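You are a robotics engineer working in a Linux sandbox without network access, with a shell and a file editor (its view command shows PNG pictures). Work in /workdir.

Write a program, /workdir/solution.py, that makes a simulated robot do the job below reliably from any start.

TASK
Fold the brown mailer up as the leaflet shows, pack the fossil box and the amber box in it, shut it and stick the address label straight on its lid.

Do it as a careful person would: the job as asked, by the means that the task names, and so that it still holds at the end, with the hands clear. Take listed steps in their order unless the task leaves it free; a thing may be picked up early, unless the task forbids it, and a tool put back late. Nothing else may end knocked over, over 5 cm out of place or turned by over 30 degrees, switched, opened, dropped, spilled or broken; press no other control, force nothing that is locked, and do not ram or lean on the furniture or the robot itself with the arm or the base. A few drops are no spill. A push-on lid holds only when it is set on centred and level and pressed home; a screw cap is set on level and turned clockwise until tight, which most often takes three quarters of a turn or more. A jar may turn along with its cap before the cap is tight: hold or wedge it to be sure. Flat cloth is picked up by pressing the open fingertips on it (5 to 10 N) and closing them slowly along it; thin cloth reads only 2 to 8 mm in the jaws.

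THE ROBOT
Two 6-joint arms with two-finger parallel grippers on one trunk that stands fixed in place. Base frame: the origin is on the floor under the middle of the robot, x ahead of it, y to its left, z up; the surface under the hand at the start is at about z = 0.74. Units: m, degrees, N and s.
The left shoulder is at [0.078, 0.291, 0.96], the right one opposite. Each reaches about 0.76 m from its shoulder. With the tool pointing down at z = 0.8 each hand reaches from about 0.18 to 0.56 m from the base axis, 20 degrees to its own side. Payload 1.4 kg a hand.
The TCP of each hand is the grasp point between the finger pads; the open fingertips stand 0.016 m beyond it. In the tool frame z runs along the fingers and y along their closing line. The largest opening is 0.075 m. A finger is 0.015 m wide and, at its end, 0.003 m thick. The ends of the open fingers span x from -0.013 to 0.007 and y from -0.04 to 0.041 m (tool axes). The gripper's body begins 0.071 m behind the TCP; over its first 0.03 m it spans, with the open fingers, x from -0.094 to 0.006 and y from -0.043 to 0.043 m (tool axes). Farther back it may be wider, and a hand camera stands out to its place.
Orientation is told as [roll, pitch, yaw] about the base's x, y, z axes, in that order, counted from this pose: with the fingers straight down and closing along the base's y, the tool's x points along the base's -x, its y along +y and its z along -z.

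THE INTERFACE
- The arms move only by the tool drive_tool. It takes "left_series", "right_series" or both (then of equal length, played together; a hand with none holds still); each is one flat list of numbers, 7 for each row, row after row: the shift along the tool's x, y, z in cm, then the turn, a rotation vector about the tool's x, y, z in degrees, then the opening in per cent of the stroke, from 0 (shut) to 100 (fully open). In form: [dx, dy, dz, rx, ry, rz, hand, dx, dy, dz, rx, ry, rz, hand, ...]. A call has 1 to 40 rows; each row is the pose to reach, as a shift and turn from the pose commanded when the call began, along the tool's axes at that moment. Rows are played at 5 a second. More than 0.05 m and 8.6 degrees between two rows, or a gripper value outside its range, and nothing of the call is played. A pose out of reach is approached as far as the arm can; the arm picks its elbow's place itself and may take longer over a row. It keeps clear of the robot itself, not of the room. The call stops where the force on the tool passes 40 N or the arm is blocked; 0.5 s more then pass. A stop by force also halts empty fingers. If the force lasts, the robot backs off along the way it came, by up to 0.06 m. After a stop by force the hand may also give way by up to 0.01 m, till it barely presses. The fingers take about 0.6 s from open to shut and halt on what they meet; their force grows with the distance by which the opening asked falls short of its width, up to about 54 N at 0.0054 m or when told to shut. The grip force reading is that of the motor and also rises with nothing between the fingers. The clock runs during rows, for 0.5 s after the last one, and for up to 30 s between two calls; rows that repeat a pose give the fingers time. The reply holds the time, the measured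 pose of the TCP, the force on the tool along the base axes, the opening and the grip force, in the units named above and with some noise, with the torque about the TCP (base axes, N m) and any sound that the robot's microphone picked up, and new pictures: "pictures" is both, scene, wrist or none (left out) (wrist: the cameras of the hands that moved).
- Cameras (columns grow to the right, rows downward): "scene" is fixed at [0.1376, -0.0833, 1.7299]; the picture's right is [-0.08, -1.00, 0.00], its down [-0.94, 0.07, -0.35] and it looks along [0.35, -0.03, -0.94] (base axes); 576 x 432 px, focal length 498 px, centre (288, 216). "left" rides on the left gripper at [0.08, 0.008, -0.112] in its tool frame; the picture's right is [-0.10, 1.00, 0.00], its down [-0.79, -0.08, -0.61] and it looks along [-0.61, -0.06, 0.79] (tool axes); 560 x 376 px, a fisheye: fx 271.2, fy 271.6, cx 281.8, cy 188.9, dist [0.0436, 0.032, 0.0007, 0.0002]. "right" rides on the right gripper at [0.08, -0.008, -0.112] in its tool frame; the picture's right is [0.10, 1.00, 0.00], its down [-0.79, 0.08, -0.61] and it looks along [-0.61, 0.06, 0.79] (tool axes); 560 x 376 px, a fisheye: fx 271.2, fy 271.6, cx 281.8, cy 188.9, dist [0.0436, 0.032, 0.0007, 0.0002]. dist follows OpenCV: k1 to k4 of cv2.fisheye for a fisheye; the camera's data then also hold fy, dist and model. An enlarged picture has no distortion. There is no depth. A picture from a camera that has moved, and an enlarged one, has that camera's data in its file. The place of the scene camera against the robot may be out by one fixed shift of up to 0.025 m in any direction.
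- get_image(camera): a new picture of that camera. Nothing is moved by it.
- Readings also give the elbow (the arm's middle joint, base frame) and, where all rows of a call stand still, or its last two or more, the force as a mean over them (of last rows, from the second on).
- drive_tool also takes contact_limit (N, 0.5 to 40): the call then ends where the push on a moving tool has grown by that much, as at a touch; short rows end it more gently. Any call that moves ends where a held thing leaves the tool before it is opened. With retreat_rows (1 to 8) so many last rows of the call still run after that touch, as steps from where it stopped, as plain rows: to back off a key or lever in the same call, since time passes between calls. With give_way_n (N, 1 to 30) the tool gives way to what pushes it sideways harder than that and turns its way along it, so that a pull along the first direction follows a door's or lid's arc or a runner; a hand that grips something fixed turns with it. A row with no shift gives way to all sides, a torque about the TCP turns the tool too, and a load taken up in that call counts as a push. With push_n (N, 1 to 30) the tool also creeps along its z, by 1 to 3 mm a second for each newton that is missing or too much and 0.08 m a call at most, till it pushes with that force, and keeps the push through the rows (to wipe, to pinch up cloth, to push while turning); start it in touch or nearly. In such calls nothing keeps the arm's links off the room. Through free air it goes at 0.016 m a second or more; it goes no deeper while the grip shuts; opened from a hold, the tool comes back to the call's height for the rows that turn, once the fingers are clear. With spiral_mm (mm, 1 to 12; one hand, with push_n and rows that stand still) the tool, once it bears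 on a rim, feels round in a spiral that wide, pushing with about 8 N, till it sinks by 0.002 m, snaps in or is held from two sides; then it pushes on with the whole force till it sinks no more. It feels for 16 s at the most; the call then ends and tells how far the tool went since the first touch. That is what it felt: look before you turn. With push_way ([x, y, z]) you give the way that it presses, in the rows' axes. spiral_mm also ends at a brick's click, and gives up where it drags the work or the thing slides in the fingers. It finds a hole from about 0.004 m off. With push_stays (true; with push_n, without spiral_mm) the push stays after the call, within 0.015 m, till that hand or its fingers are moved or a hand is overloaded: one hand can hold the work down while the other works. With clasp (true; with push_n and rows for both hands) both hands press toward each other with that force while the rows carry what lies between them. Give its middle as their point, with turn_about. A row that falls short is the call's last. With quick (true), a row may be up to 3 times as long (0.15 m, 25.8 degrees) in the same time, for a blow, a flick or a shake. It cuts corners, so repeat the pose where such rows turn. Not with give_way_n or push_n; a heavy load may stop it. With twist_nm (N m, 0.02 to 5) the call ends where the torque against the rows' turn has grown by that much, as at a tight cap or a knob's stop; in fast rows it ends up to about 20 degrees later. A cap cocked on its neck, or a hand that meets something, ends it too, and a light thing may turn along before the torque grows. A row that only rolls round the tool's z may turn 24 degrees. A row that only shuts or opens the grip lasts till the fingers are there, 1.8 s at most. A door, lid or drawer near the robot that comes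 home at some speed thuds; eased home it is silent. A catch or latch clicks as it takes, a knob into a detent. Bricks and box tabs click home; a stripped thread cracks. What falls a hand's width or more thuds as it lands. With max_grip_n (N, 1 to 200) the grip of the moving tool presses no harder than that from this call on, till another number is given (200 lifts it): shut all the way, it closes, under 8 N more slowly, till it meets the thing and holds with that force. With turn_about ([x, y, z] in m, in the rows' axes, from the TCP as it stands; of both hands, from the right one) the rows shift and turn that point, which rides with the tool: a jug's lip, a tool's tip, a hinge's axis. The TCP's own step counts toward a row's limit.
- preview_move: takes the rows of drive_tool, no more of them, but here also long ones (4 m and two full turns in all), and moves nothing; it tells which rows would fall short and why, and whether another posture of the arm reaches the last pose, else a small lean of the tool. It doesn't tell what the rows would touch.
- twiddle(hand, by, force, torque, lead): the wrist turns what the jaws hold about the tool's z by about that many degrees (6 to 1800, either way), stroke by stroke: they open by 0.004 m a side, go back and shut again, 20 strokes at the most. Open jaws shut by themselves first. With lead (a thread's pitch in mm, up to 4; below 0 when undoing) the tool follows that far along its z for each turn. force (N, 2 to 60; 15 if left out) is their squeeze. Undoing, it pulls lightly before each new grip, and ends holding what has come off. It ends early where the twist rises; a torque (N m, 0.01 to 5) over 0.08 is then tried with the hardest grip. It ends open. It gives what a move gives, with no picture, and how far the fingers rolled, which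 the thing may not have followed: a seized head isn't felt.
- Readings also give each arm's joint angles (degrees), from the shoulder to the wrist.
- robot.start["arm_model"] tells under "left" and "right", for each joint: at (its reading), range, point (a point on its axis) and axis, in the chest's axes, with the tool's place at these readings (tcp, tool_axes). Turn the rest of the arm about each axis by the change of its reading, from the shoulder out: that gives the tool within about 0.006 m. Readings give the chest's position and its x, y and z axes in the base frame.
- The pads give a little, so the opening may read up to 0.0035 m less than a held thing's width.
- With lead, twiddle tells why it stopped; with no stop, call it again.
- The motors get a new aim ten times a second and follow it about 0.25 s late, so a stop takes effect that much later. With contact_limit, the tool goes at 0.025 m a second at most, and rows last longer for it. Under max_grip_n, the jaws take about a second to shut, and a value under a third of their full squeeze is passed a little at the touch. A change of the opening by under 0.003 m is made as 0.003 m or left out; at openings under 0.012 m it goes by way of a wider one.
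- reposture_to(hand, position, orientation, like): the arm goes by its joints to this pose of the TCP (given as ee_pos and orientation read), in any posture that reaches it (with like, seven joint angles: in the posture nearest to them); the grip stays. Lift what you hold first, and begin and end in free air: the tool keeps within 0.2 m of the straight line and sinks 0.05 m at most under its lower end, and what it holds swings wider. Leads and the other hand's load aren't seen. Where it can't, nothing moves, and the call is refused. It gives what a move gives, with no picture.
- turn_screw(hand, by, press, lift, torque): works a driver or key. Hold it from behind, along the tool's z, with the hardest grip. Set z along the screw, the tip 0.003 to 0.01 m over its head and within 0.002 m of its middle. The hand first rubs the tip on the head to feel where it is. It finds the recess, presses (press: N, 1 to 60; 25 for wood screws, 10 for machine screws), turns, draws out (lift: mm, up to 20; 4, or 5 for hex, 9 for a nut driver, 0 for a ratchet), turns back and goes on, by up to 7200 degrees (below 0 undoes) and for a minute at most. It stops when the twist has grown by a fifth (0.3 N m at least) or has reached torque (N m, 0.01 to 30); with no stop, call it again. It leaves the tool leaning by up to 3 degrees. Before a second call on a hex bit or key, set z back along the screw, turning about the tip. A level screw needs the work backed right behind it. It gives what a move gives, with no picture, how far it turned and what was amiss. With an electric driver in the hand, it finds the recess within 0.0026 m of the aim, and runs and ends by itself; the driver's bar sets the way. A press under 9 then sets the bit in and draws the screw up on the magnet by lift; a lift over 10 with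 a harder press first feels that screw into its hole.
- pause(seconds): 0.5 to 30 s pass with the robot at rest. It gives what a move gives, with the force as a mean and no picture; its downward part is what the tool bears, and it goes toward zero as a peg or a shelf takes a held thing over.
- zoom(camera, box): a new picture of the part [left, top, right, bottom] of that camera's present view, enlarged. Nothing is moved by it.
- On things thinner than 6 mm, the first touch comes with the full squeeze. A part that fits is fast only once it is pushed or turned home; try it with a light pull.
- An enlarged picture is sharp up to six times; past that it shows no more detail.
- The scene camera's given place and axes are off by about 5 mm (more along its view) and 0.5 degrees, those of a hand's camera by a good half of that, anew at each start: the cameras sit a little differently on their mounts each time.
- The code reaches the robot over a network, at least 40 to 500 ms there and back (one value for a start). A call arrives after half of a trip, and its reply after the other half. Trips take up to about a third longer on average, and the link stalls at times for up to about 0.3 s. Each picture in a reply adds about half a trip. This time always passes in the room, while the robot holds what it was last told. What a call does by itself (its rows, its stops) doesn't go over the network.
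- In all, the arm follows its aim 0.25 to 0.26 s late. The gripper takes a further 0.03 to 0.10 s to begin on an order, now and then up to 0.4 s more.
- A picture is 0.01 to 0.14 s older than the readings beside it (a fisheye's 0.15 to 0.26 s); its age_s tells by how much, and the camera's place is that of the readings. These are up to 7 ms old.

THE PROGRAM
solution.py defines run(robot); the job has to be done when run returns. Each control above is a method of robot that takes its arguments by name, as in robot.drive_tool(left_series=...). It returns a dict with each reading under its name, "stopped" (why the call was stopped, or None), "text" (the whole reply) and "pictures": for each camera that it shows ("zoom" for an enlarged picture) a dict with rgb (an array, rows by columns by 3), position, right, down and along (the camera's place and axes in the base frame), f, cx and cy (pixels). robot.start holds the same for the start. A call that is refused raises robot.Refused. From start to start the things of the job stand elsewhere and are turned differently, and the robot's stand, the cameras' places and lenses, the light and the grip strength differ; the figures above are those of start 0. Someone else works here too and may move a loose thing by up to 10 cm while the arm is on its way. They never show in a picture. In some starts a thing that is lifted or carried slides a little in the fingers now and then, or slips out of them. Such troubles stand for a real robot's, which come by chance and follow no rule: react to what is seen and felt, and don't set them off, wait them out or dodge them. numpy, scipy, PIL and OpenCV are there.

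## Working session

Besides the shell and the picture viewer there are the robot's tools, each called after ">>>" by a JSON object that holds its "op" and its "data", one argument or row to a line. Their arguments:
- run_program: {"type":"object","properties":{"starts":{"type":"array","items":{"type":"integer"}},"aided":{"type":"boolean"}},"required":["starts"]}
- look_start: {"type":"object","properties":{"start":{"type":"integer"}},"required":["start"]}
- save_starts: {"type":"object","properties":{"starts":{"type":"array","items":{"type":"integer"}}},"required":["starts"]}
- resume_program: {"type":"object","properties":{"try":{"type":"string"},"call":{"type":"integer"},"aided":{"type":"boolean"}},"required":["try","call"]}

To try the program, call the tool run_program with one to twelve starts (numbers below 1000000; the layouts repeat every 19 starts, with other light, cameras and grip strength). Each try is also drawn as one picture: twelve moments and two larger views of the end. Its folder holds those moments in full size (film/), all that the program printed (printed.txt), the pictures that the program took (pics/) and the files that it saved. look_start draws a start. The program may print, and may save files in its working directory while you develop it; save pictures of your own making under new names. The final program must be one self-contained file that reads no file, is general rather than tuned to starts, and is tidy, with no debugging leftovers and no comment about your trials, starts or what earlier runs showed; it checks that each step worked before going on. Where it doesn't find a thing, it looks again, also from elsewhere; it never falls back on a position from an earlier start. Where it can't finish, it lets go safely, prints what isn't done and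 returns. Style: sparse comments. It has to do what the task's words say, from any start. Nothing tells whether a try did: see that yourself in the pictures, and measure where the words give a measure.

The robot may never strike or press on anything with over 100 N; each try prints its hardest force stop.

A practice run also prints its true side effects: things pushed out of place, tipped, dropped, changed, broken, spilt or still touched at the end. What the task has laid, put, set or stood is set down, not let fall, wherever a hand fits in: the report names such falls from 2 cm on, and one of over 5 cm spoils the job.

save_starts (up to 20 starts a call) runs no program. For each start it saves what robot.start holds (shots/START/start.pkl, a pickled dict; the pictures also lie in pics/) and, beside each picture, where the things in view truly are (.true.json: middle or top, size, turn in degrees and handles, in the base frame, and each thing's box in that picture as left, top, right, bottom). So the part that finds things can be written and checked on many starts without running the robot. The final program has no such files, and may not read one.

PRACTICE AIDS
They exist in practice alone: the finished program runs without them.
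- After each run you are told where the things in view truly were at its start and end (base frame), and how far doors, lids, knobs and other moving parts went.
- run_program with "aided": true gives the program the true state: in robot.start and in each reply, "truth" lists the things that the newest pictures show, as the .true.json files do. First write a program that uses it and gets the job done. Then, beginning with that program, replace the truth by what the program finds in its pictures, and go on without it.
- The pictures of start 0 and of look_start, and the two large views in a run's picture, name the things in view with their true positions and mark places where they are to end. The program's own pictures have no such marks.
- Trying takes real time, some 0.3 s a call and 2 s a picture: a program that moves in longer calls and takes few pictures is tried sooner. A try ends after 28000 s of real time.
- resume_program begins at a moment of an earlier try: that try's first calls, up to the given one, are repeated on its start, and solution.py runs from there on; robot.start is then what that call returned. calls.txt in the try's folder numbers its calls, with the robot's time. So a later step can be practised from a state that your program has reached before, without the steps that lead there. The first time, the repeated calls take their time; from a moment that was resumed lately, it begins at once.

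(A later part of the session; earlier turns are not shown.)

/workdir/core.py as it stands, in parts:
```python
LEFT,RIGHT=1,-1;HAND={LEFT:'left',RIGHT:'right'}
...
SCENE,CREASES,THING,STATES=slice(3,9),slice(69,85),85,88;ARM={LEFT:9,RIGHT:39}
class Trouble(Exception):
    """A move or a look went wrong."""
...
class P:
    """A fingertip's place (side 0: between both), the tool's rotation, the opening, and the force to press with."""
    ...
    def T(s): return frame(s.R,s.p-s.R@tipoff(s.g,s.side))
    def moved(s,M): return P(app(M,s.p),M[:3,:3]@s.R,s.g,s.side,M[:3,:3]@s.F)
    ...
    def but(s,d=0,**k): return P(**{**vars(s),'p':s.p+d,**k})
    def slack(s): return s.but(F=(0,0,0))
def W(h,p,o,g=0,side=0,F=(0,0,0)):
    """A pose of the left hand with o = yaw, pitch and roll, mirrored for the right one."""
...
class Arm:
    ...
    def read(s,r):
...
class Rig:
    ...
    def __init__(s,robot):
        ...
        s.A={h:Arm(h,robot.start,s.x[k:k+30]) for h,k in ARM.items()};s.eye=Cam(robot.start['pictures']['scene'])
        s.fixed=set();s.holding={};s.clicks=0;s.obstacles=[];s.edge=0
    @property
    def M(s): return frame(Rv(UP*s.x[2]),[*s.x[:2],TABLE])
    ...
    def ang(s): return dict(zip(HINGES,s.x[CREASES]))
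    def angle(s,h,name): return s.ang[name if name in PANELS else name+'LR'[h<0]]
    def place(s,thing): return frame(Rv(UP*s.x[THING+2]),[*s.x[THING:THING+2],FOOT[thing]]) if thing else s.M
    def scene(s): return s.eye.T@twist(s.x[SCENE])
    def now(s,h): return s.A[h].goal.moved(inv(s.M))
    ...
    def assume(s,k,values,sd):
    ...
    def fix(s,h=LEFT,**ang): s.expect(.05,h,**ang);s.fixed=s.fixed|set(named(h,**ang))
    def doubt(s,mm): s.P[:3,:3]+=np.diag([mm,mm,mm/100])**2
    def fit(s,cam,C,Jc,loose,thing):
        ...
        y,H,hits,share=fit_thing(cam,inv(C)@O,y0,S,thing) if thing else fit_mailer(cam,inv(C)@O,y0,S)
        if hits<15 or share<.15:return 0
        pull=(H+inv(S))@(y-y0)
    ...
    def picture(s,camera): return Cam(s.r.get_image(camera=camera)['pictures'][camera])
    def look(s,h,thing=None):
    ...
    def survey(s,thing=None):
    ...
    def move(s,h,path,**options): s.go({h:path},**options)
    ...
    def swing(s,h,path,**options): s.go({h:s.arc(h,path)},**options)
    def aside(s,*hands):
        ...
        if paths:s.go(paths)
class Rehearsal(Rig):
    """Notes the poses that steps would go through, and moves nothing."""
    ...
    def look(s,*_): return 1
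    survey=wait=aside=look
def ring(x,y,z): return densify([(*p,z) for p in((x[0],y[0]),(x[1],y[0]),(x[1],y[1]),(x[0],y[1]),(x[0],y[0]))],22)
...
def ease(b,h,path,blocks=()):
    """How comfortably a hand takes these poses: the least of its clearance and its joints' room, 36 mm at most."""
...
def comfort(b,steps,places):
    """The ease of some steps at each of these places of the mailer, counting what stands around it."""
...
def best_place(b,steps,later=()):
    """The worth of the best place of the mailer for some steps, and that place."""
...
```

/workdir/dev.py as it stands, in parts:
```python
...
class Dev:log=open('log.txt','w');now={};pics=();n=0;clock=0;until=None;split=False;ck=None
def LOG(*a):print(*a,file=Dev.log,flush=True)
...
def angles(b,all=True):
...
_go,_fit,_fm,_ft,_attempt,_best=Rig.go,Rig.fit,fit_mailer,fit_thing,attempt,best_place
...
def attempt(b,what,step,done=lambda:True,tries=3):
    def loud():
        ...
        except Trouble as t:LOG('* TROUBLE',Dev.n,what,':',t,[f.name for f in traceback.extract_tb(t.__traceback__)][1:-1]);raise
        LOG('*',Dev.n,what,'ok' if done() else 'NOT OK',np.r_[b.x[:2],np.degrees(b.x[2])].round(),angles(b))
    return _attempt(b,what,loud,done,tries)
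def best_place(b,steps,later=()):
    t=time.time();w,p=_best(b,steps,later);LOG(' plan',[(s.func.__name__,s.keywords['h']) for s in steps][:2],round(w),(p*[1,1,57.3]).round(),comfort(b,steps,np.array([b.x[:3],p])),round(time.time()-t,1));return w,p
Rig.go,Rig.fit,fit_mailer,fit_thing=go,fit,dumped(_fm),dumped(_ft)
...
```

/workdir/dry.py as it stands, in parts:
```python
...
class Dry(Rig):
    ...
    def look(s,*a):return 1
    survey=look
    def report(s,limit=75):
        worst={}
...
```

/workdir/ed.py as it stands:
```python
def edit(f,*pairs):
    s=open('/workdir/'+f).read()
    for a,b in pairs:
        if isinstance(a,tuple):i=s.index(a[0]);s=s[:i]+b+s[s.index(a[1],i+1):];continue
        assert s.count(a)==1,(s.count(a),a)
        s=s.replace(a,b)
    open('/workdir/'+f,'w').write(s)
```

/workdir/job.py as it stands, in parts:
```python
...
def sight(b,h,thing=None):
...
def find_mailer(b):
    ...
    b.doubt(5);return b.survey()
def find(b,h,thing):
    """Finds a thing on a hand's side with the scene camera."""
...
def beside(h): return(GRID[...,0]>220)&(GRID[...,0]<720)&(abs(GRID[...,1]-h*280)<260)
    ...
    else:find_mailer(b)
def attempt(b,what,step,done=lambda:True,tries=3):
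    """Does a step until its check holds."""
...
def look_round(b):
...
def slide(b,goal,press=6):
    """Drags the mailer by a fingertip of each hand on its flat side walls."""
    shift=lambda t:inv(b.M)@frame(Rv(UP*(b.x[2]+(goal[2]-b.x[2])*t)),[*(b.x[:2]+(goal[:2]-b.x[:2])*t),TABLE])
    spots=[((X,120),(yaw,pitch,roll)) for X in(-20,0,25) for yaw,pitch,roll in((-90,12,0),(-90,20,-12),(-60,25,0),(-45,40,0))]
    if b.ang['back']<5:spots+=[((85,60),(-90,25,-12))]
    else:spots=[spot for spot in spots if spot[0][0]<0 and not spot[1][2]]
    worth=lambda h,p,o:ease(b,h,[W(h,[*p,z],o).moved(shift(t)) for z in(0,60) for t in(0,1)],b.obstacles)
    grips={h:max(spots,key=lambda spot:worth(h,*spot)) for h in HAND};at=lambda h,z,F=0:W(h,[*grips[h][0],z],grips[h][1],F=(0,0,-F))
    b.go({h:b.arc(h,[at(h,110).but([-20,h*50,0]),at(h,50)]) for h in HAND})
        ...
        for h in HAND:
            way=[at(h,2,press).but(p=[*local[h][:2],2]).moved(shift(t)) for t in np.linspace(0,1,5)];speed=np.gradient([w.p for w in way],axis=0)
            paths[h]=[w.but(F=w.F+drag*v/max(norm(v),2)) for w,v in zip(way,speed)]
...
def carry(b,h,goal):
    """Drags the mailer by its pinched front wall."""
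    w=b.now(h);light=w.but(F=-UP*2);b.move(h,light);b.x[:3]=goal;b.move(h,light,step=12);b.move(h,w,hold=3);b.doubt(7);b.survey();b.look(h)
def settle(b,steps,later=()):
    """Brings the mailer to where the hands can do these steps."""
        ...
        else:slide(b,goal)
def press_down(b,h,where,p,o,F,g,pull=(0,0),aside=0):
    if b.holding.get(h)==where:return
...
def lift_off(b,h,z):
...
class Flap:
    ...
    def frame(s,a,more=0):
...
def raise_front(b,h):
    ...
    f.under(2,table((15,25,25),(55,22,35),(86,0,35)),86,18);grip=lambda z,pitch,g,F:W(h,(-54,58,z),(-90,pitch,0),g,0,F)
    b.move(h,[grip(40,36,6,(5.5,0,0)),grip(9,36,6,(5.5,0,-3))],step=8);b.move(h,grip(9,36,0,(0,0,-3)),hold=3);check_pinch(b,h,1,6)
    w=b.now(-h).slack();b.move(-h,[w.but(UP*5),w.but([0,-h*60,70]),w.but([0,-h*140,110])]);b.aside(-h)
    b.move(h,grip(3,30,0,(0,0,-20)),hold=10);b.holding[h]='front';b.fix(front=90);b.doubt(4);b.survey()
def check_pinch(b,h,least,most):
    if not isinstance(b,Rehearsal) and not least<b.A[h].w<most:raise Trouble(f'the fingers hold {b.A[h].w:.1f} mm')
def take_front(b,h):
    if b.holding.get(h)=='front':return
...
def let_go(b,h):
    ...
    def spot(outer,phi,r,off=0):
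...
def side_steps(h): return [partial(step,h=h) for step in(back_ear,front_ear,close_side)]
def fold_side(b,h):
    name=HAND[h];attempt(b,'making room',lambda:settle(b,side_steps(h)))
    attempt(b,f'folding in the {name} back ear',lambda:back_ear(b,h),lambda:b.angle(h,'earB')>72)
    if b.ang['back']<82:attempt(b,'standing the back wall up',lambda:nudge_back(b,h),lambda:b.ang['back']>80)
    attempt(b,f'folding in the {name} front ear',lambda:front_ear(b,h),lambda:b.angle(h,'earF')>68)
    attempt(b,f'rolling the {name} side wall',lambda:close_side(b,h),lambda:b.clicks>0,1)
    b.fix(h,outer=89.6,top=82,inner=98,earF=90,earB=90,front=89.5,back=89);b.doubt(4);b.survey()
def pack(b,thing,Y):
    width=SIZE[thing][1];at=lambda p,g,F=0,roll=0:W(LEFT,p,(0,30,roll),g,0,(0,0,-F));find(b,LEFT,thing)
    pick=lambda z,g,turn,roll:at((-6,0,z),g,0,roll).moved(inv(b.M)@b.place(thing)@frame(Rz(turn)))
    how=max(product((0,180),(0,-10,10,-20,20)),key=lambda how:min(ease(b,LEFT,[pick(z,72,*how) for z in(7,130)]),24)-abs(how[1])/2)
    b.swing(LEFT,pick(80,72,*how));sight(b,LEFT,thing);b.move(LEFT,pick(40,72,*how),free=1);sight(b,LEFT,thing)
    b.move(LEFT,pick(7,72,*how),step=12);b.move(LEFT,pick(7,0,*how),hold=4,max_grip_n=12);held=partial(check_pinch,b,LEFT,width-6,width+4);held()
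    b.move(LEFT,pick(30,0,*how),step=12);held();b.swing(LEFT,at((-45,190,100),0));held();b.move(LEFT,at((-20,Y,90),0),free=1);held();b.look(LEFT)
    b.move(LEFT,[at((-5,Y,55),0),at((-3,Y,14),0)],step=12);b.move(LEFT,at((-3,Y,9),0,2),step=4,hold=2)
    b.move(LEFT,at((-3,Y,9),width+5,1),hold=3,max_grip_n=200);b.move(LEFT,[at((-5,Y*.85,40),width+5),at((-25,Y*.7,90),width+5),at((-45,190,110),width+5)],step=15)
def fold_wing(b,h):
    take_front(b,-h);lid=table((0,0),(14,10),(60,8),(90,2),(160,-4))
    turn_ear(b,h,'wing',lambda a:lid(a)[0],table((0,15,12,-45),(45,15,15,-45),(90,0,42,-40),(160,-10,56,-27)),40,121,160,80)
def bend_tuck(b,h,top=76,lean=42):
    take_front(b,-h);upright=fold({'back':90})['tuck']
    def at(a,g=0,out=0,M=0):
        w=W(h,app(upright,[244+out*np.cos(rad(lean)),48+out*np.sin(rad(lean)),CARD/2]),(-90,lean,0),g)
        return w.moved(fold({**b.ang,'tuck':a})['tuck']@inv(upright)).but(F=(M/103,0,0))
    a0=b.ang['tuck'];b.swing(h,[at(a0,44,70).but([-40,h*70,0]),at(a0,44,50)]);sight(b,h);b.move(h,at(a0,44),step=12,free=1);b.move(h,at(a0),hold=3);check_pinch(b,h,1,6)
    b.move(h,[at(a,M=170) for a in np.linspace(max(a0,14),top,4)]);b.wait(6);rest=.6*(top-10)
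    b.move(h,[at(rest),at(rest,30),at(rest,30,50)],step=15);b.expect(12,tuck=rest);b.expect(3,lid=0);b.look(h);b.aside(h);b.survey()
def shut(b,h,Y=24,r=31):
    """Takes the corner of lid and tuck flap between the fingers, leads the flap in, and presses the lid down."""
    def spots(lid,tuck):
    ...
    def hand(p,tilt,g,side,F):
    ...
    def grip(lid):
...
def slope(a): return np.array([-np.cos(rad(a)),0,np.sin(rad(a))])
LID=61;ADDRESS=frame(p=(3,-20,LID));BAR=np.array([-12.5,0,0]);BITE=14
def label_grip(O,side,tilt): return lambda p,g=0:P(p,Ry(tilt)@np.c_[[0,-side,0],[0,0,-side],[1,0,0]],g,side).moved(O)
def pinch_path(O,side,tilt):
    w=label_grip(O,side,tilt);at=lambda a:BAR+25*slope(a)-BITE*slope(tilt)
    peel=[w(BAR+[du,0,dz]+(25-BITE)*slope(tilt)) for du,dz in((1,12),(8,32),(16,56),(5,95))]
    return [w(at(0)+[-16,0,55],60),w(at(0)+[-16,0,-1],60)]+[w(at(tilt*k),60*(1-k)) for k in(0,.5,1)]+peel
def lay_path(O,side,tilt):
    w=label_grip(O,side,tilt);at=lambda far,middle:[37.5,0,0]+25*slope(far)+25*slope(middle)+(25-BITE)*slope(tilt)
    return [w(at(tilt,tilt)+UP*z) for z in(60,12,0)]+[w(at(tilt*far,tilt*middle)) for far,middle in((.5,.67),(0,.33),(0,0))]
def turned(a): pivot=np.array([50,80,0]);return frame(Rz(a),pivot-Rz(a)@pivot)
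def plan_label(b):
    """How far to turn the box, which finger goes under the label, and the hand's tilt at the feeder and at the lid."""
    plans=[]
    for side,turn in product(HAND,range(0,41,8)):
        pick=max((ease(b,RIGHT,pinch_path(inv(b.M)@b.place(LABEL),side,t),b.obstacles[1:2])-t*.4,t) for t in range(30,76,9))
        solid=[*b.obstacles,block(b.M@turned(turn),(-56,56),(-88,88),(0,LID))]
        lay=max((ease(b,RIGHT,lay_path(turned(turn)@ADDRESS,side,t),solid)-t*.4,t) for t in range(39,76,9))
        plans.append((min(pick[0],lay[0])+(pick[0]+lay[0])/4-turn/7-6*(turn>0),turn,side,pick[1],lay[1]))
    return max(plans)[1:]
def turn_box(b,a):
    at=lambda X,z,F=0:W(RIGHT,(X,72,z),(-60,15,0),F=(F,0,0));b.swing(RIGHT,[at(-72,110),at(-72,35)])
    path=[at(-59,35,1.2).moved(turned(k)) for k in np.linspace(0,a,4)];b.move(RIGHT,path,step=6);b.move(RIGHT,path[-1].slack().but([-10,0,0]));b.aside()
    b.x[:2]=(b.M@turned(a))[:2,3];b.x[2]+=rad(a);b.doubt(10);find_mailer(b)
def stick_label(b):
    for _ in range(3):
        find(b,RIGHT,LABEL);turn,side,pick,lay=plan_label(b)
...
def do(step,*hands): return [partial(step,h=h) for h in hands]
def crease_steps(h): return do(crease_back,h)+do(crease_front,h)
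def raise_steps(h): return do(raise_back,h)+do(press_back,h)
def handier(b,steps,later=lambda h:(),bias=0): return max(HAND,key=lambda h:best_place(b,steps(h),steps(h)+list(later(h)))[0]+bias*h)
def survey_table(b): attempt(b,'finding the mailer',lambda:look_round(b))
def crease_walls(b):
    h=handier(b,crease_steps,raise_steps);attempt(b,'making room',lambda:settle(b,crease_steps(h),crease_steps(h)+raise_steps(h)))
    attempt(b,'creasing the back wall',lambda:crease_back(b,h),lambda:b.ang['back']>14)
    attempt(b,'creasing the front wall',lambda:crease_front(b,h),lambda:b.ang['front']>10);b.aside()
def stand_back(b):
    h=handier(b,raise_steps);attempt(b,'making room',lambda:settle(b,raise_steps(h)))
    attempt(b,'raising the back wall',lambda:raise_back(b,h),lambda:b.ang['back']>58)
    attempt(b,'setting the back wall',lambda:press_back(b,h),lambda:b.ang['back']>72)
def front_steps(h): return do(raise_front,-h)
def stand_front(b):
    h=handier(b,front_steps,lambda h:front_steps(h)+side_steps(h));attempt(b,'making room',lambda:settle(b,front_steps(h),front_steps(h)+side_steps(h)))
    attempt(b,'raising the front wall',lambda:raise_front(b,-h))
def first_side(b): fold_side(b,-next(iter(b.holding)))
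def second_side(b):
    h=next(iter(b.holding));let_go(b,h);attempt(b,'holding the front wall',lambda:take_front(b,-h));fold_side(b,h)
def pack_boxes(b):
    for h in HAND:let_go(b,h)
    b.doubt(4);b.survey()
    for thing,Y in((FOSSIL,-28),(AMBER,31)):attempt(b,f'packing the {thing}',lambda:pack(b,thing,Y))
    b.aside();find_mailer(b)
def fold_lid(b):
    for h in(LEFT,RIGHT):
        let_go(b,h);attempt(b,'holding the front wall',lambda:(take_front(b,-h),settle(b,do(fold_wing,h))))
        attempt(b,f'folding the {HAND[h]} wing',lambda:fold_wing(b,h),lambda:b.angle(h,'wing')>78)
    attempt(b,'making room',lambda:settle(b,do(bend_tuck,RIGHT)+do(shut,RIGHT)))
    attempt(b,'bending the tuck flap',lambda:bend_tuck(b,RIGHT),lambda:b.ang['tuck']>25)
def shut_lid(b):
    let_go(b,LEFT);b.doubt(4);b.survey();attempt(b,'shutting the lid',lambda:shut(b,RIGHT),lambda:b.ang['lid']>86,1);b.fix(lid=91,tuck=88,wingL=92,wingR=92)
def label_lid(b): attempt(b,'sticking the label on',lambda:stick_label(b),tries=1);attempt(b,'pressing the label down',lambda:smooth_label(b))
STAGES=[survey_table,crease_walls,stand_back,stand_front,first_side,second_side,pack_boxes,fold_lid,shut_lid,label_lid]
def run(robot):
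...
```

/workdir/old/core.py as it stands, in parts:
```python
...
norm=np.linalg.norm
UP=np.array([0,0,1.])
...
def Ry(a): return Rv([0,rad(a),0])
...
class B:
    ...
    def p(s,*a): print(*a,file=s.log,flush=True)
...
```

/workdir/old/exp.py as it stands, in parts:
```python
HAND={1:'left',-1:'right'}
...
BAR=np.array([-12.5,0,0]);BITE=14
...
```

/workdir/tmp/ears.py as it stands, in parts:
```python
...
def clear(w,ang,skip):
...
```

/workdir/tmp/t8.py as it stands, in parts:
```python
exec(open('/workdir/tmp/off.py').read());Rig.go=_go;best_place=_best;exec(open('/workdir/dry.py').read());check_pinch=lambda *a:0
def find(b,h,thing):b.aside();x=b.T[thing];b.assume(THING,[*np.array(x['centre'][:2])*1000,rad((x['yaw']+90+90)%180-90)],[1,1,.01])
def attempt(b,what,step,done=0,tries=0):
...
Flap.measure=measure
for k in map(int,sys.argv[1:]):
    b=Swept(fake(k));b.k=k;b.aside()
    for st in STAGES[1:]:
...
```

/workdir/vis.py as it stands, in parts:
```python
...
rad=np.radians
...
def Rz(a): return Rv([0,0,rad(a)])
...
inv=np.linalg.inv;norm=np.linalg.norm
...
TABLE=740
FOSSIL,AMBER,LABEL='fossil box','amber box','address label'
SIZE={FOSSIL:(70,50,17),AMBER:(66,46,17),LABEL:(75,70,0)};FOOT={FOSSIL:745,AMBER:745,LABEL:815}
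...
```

```bash
cd /workdir && python3 - <<'E'
from ed import edit
edit('core.py',("[*s.x[THING:THING+2],FOOT[thing]])","[*s.x[THING:THING+2],s.foot])"),("s.obstacles=[];s.edge=0","s.obstacles=[];s.edge=0;s.foot=TABLE"),
("if hits<15 or share<.15:return 0","if hits<15 or share<.27:return 0"),
("    def doubt(s,mm):","    def expect_thing(s,x,y,yaw,foot): s.assume(THING,[x,y,yaw],[6,6,.1]);s.foot=foot\n    def doubt(s,mm):"),
("class Rehearsal(Rig):","""    def check_pinch(s,h,least=1,most=6):
        if not least<s.A[h].w<most:raise Trouble(f'the fingers hold {s.A[h].w:.1f} mm')
class Rehearsal(Rig):"""),("    survey=wait=aside=look","    survey=wait=aside=check_pinch=look"))
s=open('job.py').read()
import re
s=s[:s.index('def check_pinch')]+s[s.index('def take_front'):]
s=s.replace('check_pinch(b,h,1,6)','b.check_pinch(h)')
open('job.py','w').write(s)
edit('job.py',(("def find(b,h","def attempt("),'''def beside(h): return(GRID[...,0]>200)&(GRID[...,0]<720)&(abs(GRID[...,1]-h*215)<325)
def find(b,thing):
    """Looks for a thing with the scene camera, with the arms out of its way."""
    b.aside()
    for _ in range(3):
        score,x,y,yaw=spot_thing(b.picture('scene'),b.scene(),thing,beside(RIGHT if thing==LABEL else LEFT));b.expect_thing(x,y,rad(yaw),FOOT[thing])
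        if score>.3 and b.survey(thing)>.4:return True
def holds_box(b): return b.A[LEFT].goal.g==0 and b.A[LEFT].w>38
def recover(b):
    """Takes the hands that hold nothing away and finds the mailer again."""
    for h in HAND:
        if h not in b.holding:
            w=b.now(h).slack()
            with suppress(Trouble):b.move(h,[w,w if holds_box(b) else w.but(g=max(w.g,25))],hold=2)
            with suppress(Trouble):b.aside(h)
    b.doubt(4)
    if not(b.holding and b.survey()):b.holding.clear();b.aside();find_mailer(b)
'''),
(("def settle(","def press_down("),'''def comfort_here(b,steps): return comfort(b,steps,b.x[None,:3])[0]
def settle(b,steps,later=(),enough=20):
    """Brings the mailer to where the hands can do these steps."""
    for _ in range(4):
        if comfort_here(b,steps)>enough and(not later or comfort_here(b,later)>5):return
        standing='front' in b.fixed and 'lid' not in b.fixed
        if standing and not b.holding:take_front(b,max(HAND,key=lambda h:comfort_here(b,do(take_front,h))))
        goal=best_place(b,steps,later)[1];later=();enough=min(enough,14)
        if norm((goal-b.x[:3])*[1,1,120])<10:return
        if standing:carry(b,*b.holding,goal)
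        else:slide(b,goal)
def make_room(b,steps,later=()): attempt(b,'moving the mailer',lambda:settle(b,steps,later))
def work(b,what,step,h,done=lambda:True,tries=3): attempt(b,what,lambda:(settle(b,do(step,h),enough=3),step(b,h)),done,tries)
'''),
("""    if b.ang['back']<5:spots+=[((85,60),(-90,25,-12))]
    else:spots=[spot for spot in spots if spot[0][0]<0 and not spot[1][2]]
    worth=lambda h,p,o:ease(b,h,[W(h,[*p,z],o)""","""    level=LID*('lid' in b.fixed)
    if level:spots=[((0,60),(0,pitch,-30)) for pitch in(0,25)]
    elif b.ang['back']<5:spots+=[((85,60),(-90,25,-12))]
    elif b.ang['back']>40:spots=[spot for spot in spots if spot[0][0]<0 and not spot[1][2]]
    worth=lambda h,p,o:ease(b,h,[W(h,[*p,level+z],o)"""),("W(h,[*grips[h][0],z],grips[h][1]","W(h,[*grips[h][0],level+z],grips[h][1]"),("p=[*local[h][:2],2]","p=[*local[h][:2],level+2]"),
("by a fingertip of each hand on its flat side walls.","by a fingertip of each hand."),
(("def fold_side(","def fold_wing("),'''def fold_side(b,h):
    name=HAND[h];make_room(b,side_steps(h))
    work(b,f'folding in the {name} back ear',back_ear,h,lambda:b.angle(h,'earB')>72)
    if b.ang['back']<82:work(b,'standing the back wall up',nudge_back,h,lambda:b.ang['back']>80)
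    work(b,f'folding in the {name} front ear',front_ear,h,lambda:b.angle(h,'earF')>68)
    work(b,f'rolling the {name} side wall',close_side,h,lambda:b.clicks>0,1)
    b.fix(h,outer=89.6,top=82,inner=98,earF=90,earB=90,front=89.5,back=89);b.doubt(4);b.survey()
def box_grip(p,g=0,F=0,roll=0): return W(LEFT,p,(0,30,roll),g,0,(0,0,-F))
def in_mailer(b,thing): return(abs((inv(b.M)@b.place(thing))[:2,3])<(50,75)).all()
def take_box(b,thing):
    pick=lambda z,g,turn,roll:box_grip((-6,0,z),g,0,roll).moved(inv(b.M)@b.place(thing)@frame(Rz(turn)));width=SIZE[thing][1]
    how=max(product((0,180),(0,-10,10,-20,20)),key=lambda how:min(ease(b,LEFT,[pick(z,72,*how) for z in(7,80)]),24)-abs(how[1])/2)
    b.swing(LEFT,pick(80,72,*how));sight(b,LEFT,thing);b.move(LEFT,pick(40,72,*how),free=1);sight(b,LEFT,thing)
    b.move(LEFT,pick(7,72,*how),step=12);b.move(LEFT,pick(7,0,*how),hold=4,max_grip_n=14);b.check_pinch(LEFT,width-6,width+4)
    b.move(LEFT,pick(25,0,*how),step=12);b.check_pinch(LEFT,width-6,width+4)
def put_box(b,width=50,Y=-28):
    held=partial(b.check_pinch,LEFT,width-6,width+4);at=lambda X,z,*grip:box_grip((X,Y,z),*grip)
    b.swing(LEFT,box_grip((-45,190,100)));held();b.move(LEFT,at(-20,90),free=1);held();sight(b,LEFT)
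    b.move(LEFT,[at(-5,55),at(-3,14)],step=12);held();b.move(LEFT,at(-3,9,0,2),step=4,hold=2);b.move(LEFT,at(-3,9,width+5,1),hold=3,max_grip_n=200)
    b.move(LEFT,[box_grip(p,width+5) for p in((-5,Y*.85,40),(-25,Y*.7,90),(-45,190,110))],step=15)
def pack(b,thing,Y):
    def step():
        if not holds_box(b):
            if not find(b,thing):raise Trouble(f'the {thing} is not to be seen')
            if in_mailer(b,thing):return
            take_box(b,thing)
        put_box(b,SIZE[thing][1],Y)
    attempt(b,f'packing the {thing}',step,lambda:not find(b,thing) or in_mailer(b,thing),5)
'''),
(("LID=61;","def do("),'''LID=61;ADDRESS=frame(p=(3,-20,LID));BAR=np.array([-12.5,0,0]);BITE=14
def label_grip(O,tilt): return lambda p,g=0:P(p,Ry(tilt)@np.c_[[0,1,0],UP,[1,0,0]],g,-1).moved(O)
def pinch_path(O,tilt):
    w=label_grip(O,tilt);at=lambda a:BAR+25*slope(a)-BITE*slope(tilt)
    peel=[w(BAR+[du,0,dz]+(25-BITE)*slope(tilt)) for du,dz in((1,12),(8,32),(16,56),(5,95))]
    return [w(at(0)+[-16,0,55],60),w(at(0)+[-16,0,-1],60)]+[w(at(tilt*k),60*(1-k)) for k in(0,.5,1)]+peel
def take_label(b):
    """Gets a finger under the label's free end, pinches it and peels it off."""
    if not find(b,LABEL):raise Trouble('the label is not to be seen')
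    path=lambda tilt:pinch_path(inv(b.M)@b.place(LABEL),tilt);tilt=max(range(30,76,9),key=lambda t:ease(b,RIGHT,path(t),b.obstacles[1:2])-t*.4);b.swing(RIGHT,path(tilt)[0],free=1)
    for k in(1,2):sight(b,RIGHT,LABEL);b.move(RIGHT,path(tilt)[k],step=7,free=1)
    b.look(RIGHT,LABEL);b.move(RIGHT,path(tilt)[3:5],step=4,hold=3);b.move(RIGHT,path(tilt)[5:],step=10)
def hold_lid(b): press_down(b,LEFT,'lid',(32,68,LID),(0,0,-42),12,0)
def lay_label(b,tilt=48):
    """Lays the label down from its far end, and draws the finger out from under it."""
    hold_lid(b);grip=label_grip(ADDRESS,tilt);at=lambda far,middle,z=0:grip([37.5,0,z]+25*slope(tilt*far)+25*slope(tilt*middle)+(25-BITE)*slope(tilt))
    b.swing(RIGHT,at(1,1,60),free=1);b.look(RIGHT);b.move(RIGHT,at(1,1,12),step=8,free=1);b.look(RIGHT);b.move(RIGHT,[at(1,1),at(.5,.67),at(0,.33),at(0,0)],step=4)
    w=at(0,0).but(g=14);b.move(RIGHT,w,hold=2);b.move(RIGHT,[w.but([-12,0,-3]),w.but([-28,0,0],F=(-3,0,0)),w.but([-40,0,25],F=(-3,0,0))],step=4);b.aside(RIGHT);b.aside(LEFT)
def label_on_lid(b):
    find_mailer(b);O=b.M@ADDRESS;b.expect_thing(*O[:2,3],b.x[2],O[2,3]);return b.survey(LABEL)>.4
def smooth_label(b):
    at=lambda u,z,F=0:W(RIGHT,(u,0,z),(0,20,0),40,0,(0,0,-F)).moved(ADDRESS);b.swing(RIGHT,at(25,50));sight(b,RIGHT)
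    for u in(25,0,-25):b.move(RIGHT,[at(u,20),at(u,8)]);b.move(RIGHT,[at(u,0),at(u,0,5)],step=5,hold=2);lift_off(b,RIGHT,20)
    b.aside()
'''),
(("def survey_table(","STAGES="),'''def survey_table(b): attempt(b,'finding the mailer',lambda:look_round(b))
def crease_walls(b):
    h=handier(b,crease_steps,raise_steps);make_room(b,crease_steps(h),crease_steps(h)+raise_steps(h))
    work(b,'creasing the back wall',crease_back,h,lambda:b.ang['back']>14)
    work(b,'creasing the front wall',crease_front,h,lambda:b.ang['front']>11,4);b.aside()
def stand_back(b):
    h=handier(b,raise_steps);make_room(b,raise_steps(h))
    work(b,'raising the back wall',raise_back,h,lambda:b.ang['back']>58)
    work(b,'setting the back wall',press_back,h,lambda:b.ang['back']>72)
def stand_front(b):
    both=lambda h:do(raise_front,h)+side_steps(-h);h=handier(b,lambda h:do(raise_front,h),both);make_room(b,do(raise_front,h),both(h))
    work(b,'raising the front wall',raise_front,h)
def first_side(b): fold_side(b,-next(iter(b.holding)))
def second_side(b):
    h,=b.holding;let_go(b,h);work(b,'holding the front wall',take_front,-h);fold_side(b,h)
def pack_boxes(b):
    make_room(b,[partial(put_box,Y=Y) for Y in(-28,31)])
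    for h in HAND:let_go(b,h)
    b.doubt(4);b.survey();pack(b,FOSSIL,-28);fell_left=in_mailer(b,FOSSIL) and(inv(b.M)@b.place(FOSSIL))[1,3]>0;pack(b,AMBER,-35 if fell_left else 31);find_mailer(b)
def fold_lid(b):
    for h in(RIGHT,LEFT):
        let_go(b,h);work(b,'holding the front wall',take_front,-h);make_room(b,do(fold_wing,h))
        work(b,f'folding the {HAND[h]} wing',fold_wing,h,lambda:b.angle(h,'wing')>78)
    make_room(b,do(bend_tuck,LEFT)+do(shut,LEFT)+[lambda b:(b.holding.clear(),lay_label(b))])
    work(b,'bending the tuck flap',bend_tuck,LEFT,lambda:b.ang['tuck']>25)
def shut_lid(b):
    let_go(b,RIGHT);b.doubt(4);b.survey();attempt(b,'shutting the lid',lambda:shut(b,LEFT),lambda:b.ang['lid']>86,1);b.fix(lid=91,tuck=88,wingL=92,wingR=92)
def label_lid(b):
    attempt(b,'sticking the label on',lambda:(settle(b,[lay_label],enough=8),take_label(b),lay_label(b)),lambda:label_on_lid(b),2)
    attempt(b,'pressing the label down',lambda:smooth_label(b))
'''))
edit('dev.py',("[(s.func.__name__,s.keywords['h']) for s in steps][:2]","getattr(steps[0],'func',steps[0]).__name__,getattr(steps[0],'keywords',''),b.x[:3]*[1,1,57.3]"),
("""        LOG('*',Dev.n,what,'ok' if done() else 'NOT OK',np.r_[b.x[:2],np.degrees(b.x[2])].round(),angles(b))
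    return _attempt(b,what,loud,done,tries)""","""    def said():
        ok=done();LOG('*',Dev.n,what,'ok' if ok else 'NOT OK',np.r_[b.x[:2],np.degrees(b.x[2])].round(),angles(b));return ok
    return _attempt(b,what,loud,said,tries)"""))
edit('dry.py',("    survey=look\n","    survey=check_pinch=look\n"))
edit('tmp/t8.py',("def find(b,h,thing):b.aside();x=b.T[thing];b.assume(THING,[*np.array(x['centre'][:2])*1000,rad((x['yaw']+90+90)%180-90)],[1,1,.01])","def find(b,thing):b.aside();x=b.T[thing];b.expect_thing(*np.array(x['centre'][:2])*1000,rad((x['yaw']+90+90)%180-90),FOOT[thing]);return 1"),
("for k in map(","Swept.limit=-99\nbp=best_place\ndef best_place(b,s,l=()):\n    w,p=bp(b,s,l)\n    if sys._getframe(1).f_code.co_name=='settle':print('|',getattr(s[0],'func',s[0]).__name__[:7],*getattr(s[0],'keywords',{}).values(),'%d %d %d:%d'%(*(p*[1,1,57.3]),comfort(b,s,p[None])[0]),end=' ')\n    return w,p\nSwept.play=Dry.play\nfor k in map("),("b.k=k;b.aside()","b.k=k;b.aside();print('\\n',k,end=' ')"))
E
(python3 -u tmp/t8.py 0 1 2 3 4 5 6 7 8 > tmp/t8a.out 2>&1 &); python3 -u tmp/t8.py 9 10 11 12 13 14 15 16 17 18 > tmp/t8b.out 2>&1; sleep 5; cat tmp/t8a.out tmp/t8b.out
```

```text
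 0 | crease_ 1 378 -40 30:31 | raise_f -1 438 -20 12:36 | back_ea -1 402 40 12:36 | put_box -28 414 40 -12:36 | bend_tu 1 414 40 30:36 
 1 | crease_ 1 390 20 30:36 | raise_b -1 390 80 -30:36 | raise_f 1 438 60 -18:34 | back_ea 1 450 40 -6:28 | bend_tu 1 426 60 30:36 
 2 | crease_ 1 342 40 18:36 | raise_b -1 342 80 -18:23 | raise_f 1 414 20 -24:34 | back_ea -1 390 80 -6:10 | back_ea -1 390 80 -6:10 | back_ea 1 390 20 -12:33 | bend_tu 1 426 80 30:36 
 3 | raise_f -1 438 -20 12:36 | back_ea -1 402 40 12:36 | put_box -28 414 40 -12:36 | bend_tu 1 414 40 30:36 
 4 | crease_ -1 354 80 -24:36 | raise_f 1 438 60 -18:36 | back_ea 1 438 40 -6:36 | bend_tu 1 426 60 30:36 
 5 | crease_ -1 390 0 -30:36 | raise_f 1 426 0 -12:34 | bend_tu 1 402 0 30:36 
 6 | crease_ -1 318 100 -12:19 | raise_b -1 342 60 -18:27 | raise_f 1 450 80 -18:34 | back_ea -1 342 100 12:18 | back_ea 1 402 40 -6:28 | bend_tu 1 426 60 30:36 
 7 | crease_ -1 306 40 -6:14 | raise_b 1 342 -40 18:22 | raise_f -1 426 -20 6:36 | back_ea -1 378 40 6:36 | put_box -28 390 40 -18:36 | bend_tu 1 402 20 30:36 
 8 | crease_ 1 330 -20 12:36 | raise_b -1 342 60 -18:25 | raise_f -1 414 0 6:32 | back_ea -1 390 80 6:36 | put_box -28 414 80 -12:36 | bend_tu 1 426 60 30:36 
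 9 | crease_ 1 390 40 30:36 | raise_b -1 390 120 -30:34 | raise_f 1 438 100 -12:36 | back_ea 1 450 100 0:34 | bend_tu 1 438 80 30:36 
 10 | crease_ 1 342 40 18:34 | raise_b -1 402 120 -36:28 | raise_f 1 450 100 -12:34 | back_ea -1 450 100 6:14 | back_ea 1 450 60 6:29 | bend_tu 1 438 80 30:36 
 11 | raise_b 1 366 -80 24:28 | raise_f -1 426 -60 18:24 | back_ea 1 366 -100 -12:33 | back_ea -1 390 20 6:36 | put_box -28 414 20 -12:36 | bend_tu 1 414 20 30:36 
 12 | crease_ 1 402 0 30:36 | raise_b -1 390 60 -30:26 | raise_f -1 438 20 -6:36 | back_ea -1 414 100 0:36 | bend_tu 1 438 80 30:36 
 13 | crease_ 1 378 40 24:36 | raise_b -1 390 80 -30:28 | raise_f -1 438 40 -6:36 | back_ea -1 402 120 6:36 | put_box -28 414 120 -12:36 | fold_wi 1 414 120 0:36 | bend_tu 1 438 80 30:36 
 14 | crease_ 1 354 -40 24:36 | raise_f -1 426 -20 6:36 | back_ea -1 414 60 6:36 | put_box -28 438 60 -6:36 | bend_tu 1 426 60 30:36 
 15 | crease_ 1 378 -40 30:36 | raise_f -1 438 -40 18:36 | back_ea -1 414 0 12:36 | bend_tu 1 402 0 30:36 
 16 | crease_ 1 342 -60 18:31 | raise_f -1 450 -80 -6:32 | back_ea -1 414 0 6:36 | put_box -28 414 -20 18:30 | fold_wi -1 402 -20 6:36 | bend_tu 1 390 -20 30:36 
 17 | crease_ 1 306 -20 6:17 | raise_b -1 342 60 -18:27 | raise_f -1 438 40 -6:36 | back_ea -1 390 120 6:36 | put_box -28 414 120 -12:36 | fold_wi 1 414 120 0:36 | bend_tu 1 438 80 30:36 
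 18 | crease_ 1 390 -20 30:29 | raise_f -1 426 0 6:36 | back_ea -1 402 60 12:36 | put_box -28 414 60 -12:36 | bend_tu 1 426 60 30:36 
```

```bash
cd /workdir && ls && cat mk.sh sum.sh && wc *.py
```

```text
core.py
dev.py
dry.py
ed.py
flt.sh
job.py
log.txt
mk.sh
mont.py
old
pics
runs
shots
show.sh
solution.py
start0
sum.sh
tmp
vis.py
# mk.sh UNTIL [RUNDIR STAGE] ; env PICS="'a','b'" takes wrist pictures in those functions; env STOP=call number
cat vis.py core.py job.py dev.py > solution.py
echo "Dev.until=$1;Dev.pics=[$PICS];Dev.split=${SPLIT:-0};Dev.stop=${STOP:-9999}" >> solution.py
if [ -n "$2" ]; then echo "Dev.ck='$(base64 -w0 runs/$2/ck_$3.pkl)'" >> solution.py; grep "CHECKPOINT $3 " runs/$2/log.txt; fi
# sum.sh N : stage summary of the last N runs
for d in $(ls -d runs/* | tail -${1:-1}); do echo "== $d"; grep -E "^\*|TEXT|REFUSED|FAILED${2:+|$2}" $d/log.txt | grep -v "held thing left" | cut -c1-200; done
   244   1057  17971 core.py
    72    363   5419 dev.py
    68    220   4086 dry.py
     7     13    269 ed.py
   349   1194  26934 job.py
    15     42    590 mont.py
   937   3323  68148 solution.py
   289    818  18949 vis.py
  1981   7030 142366 total
```

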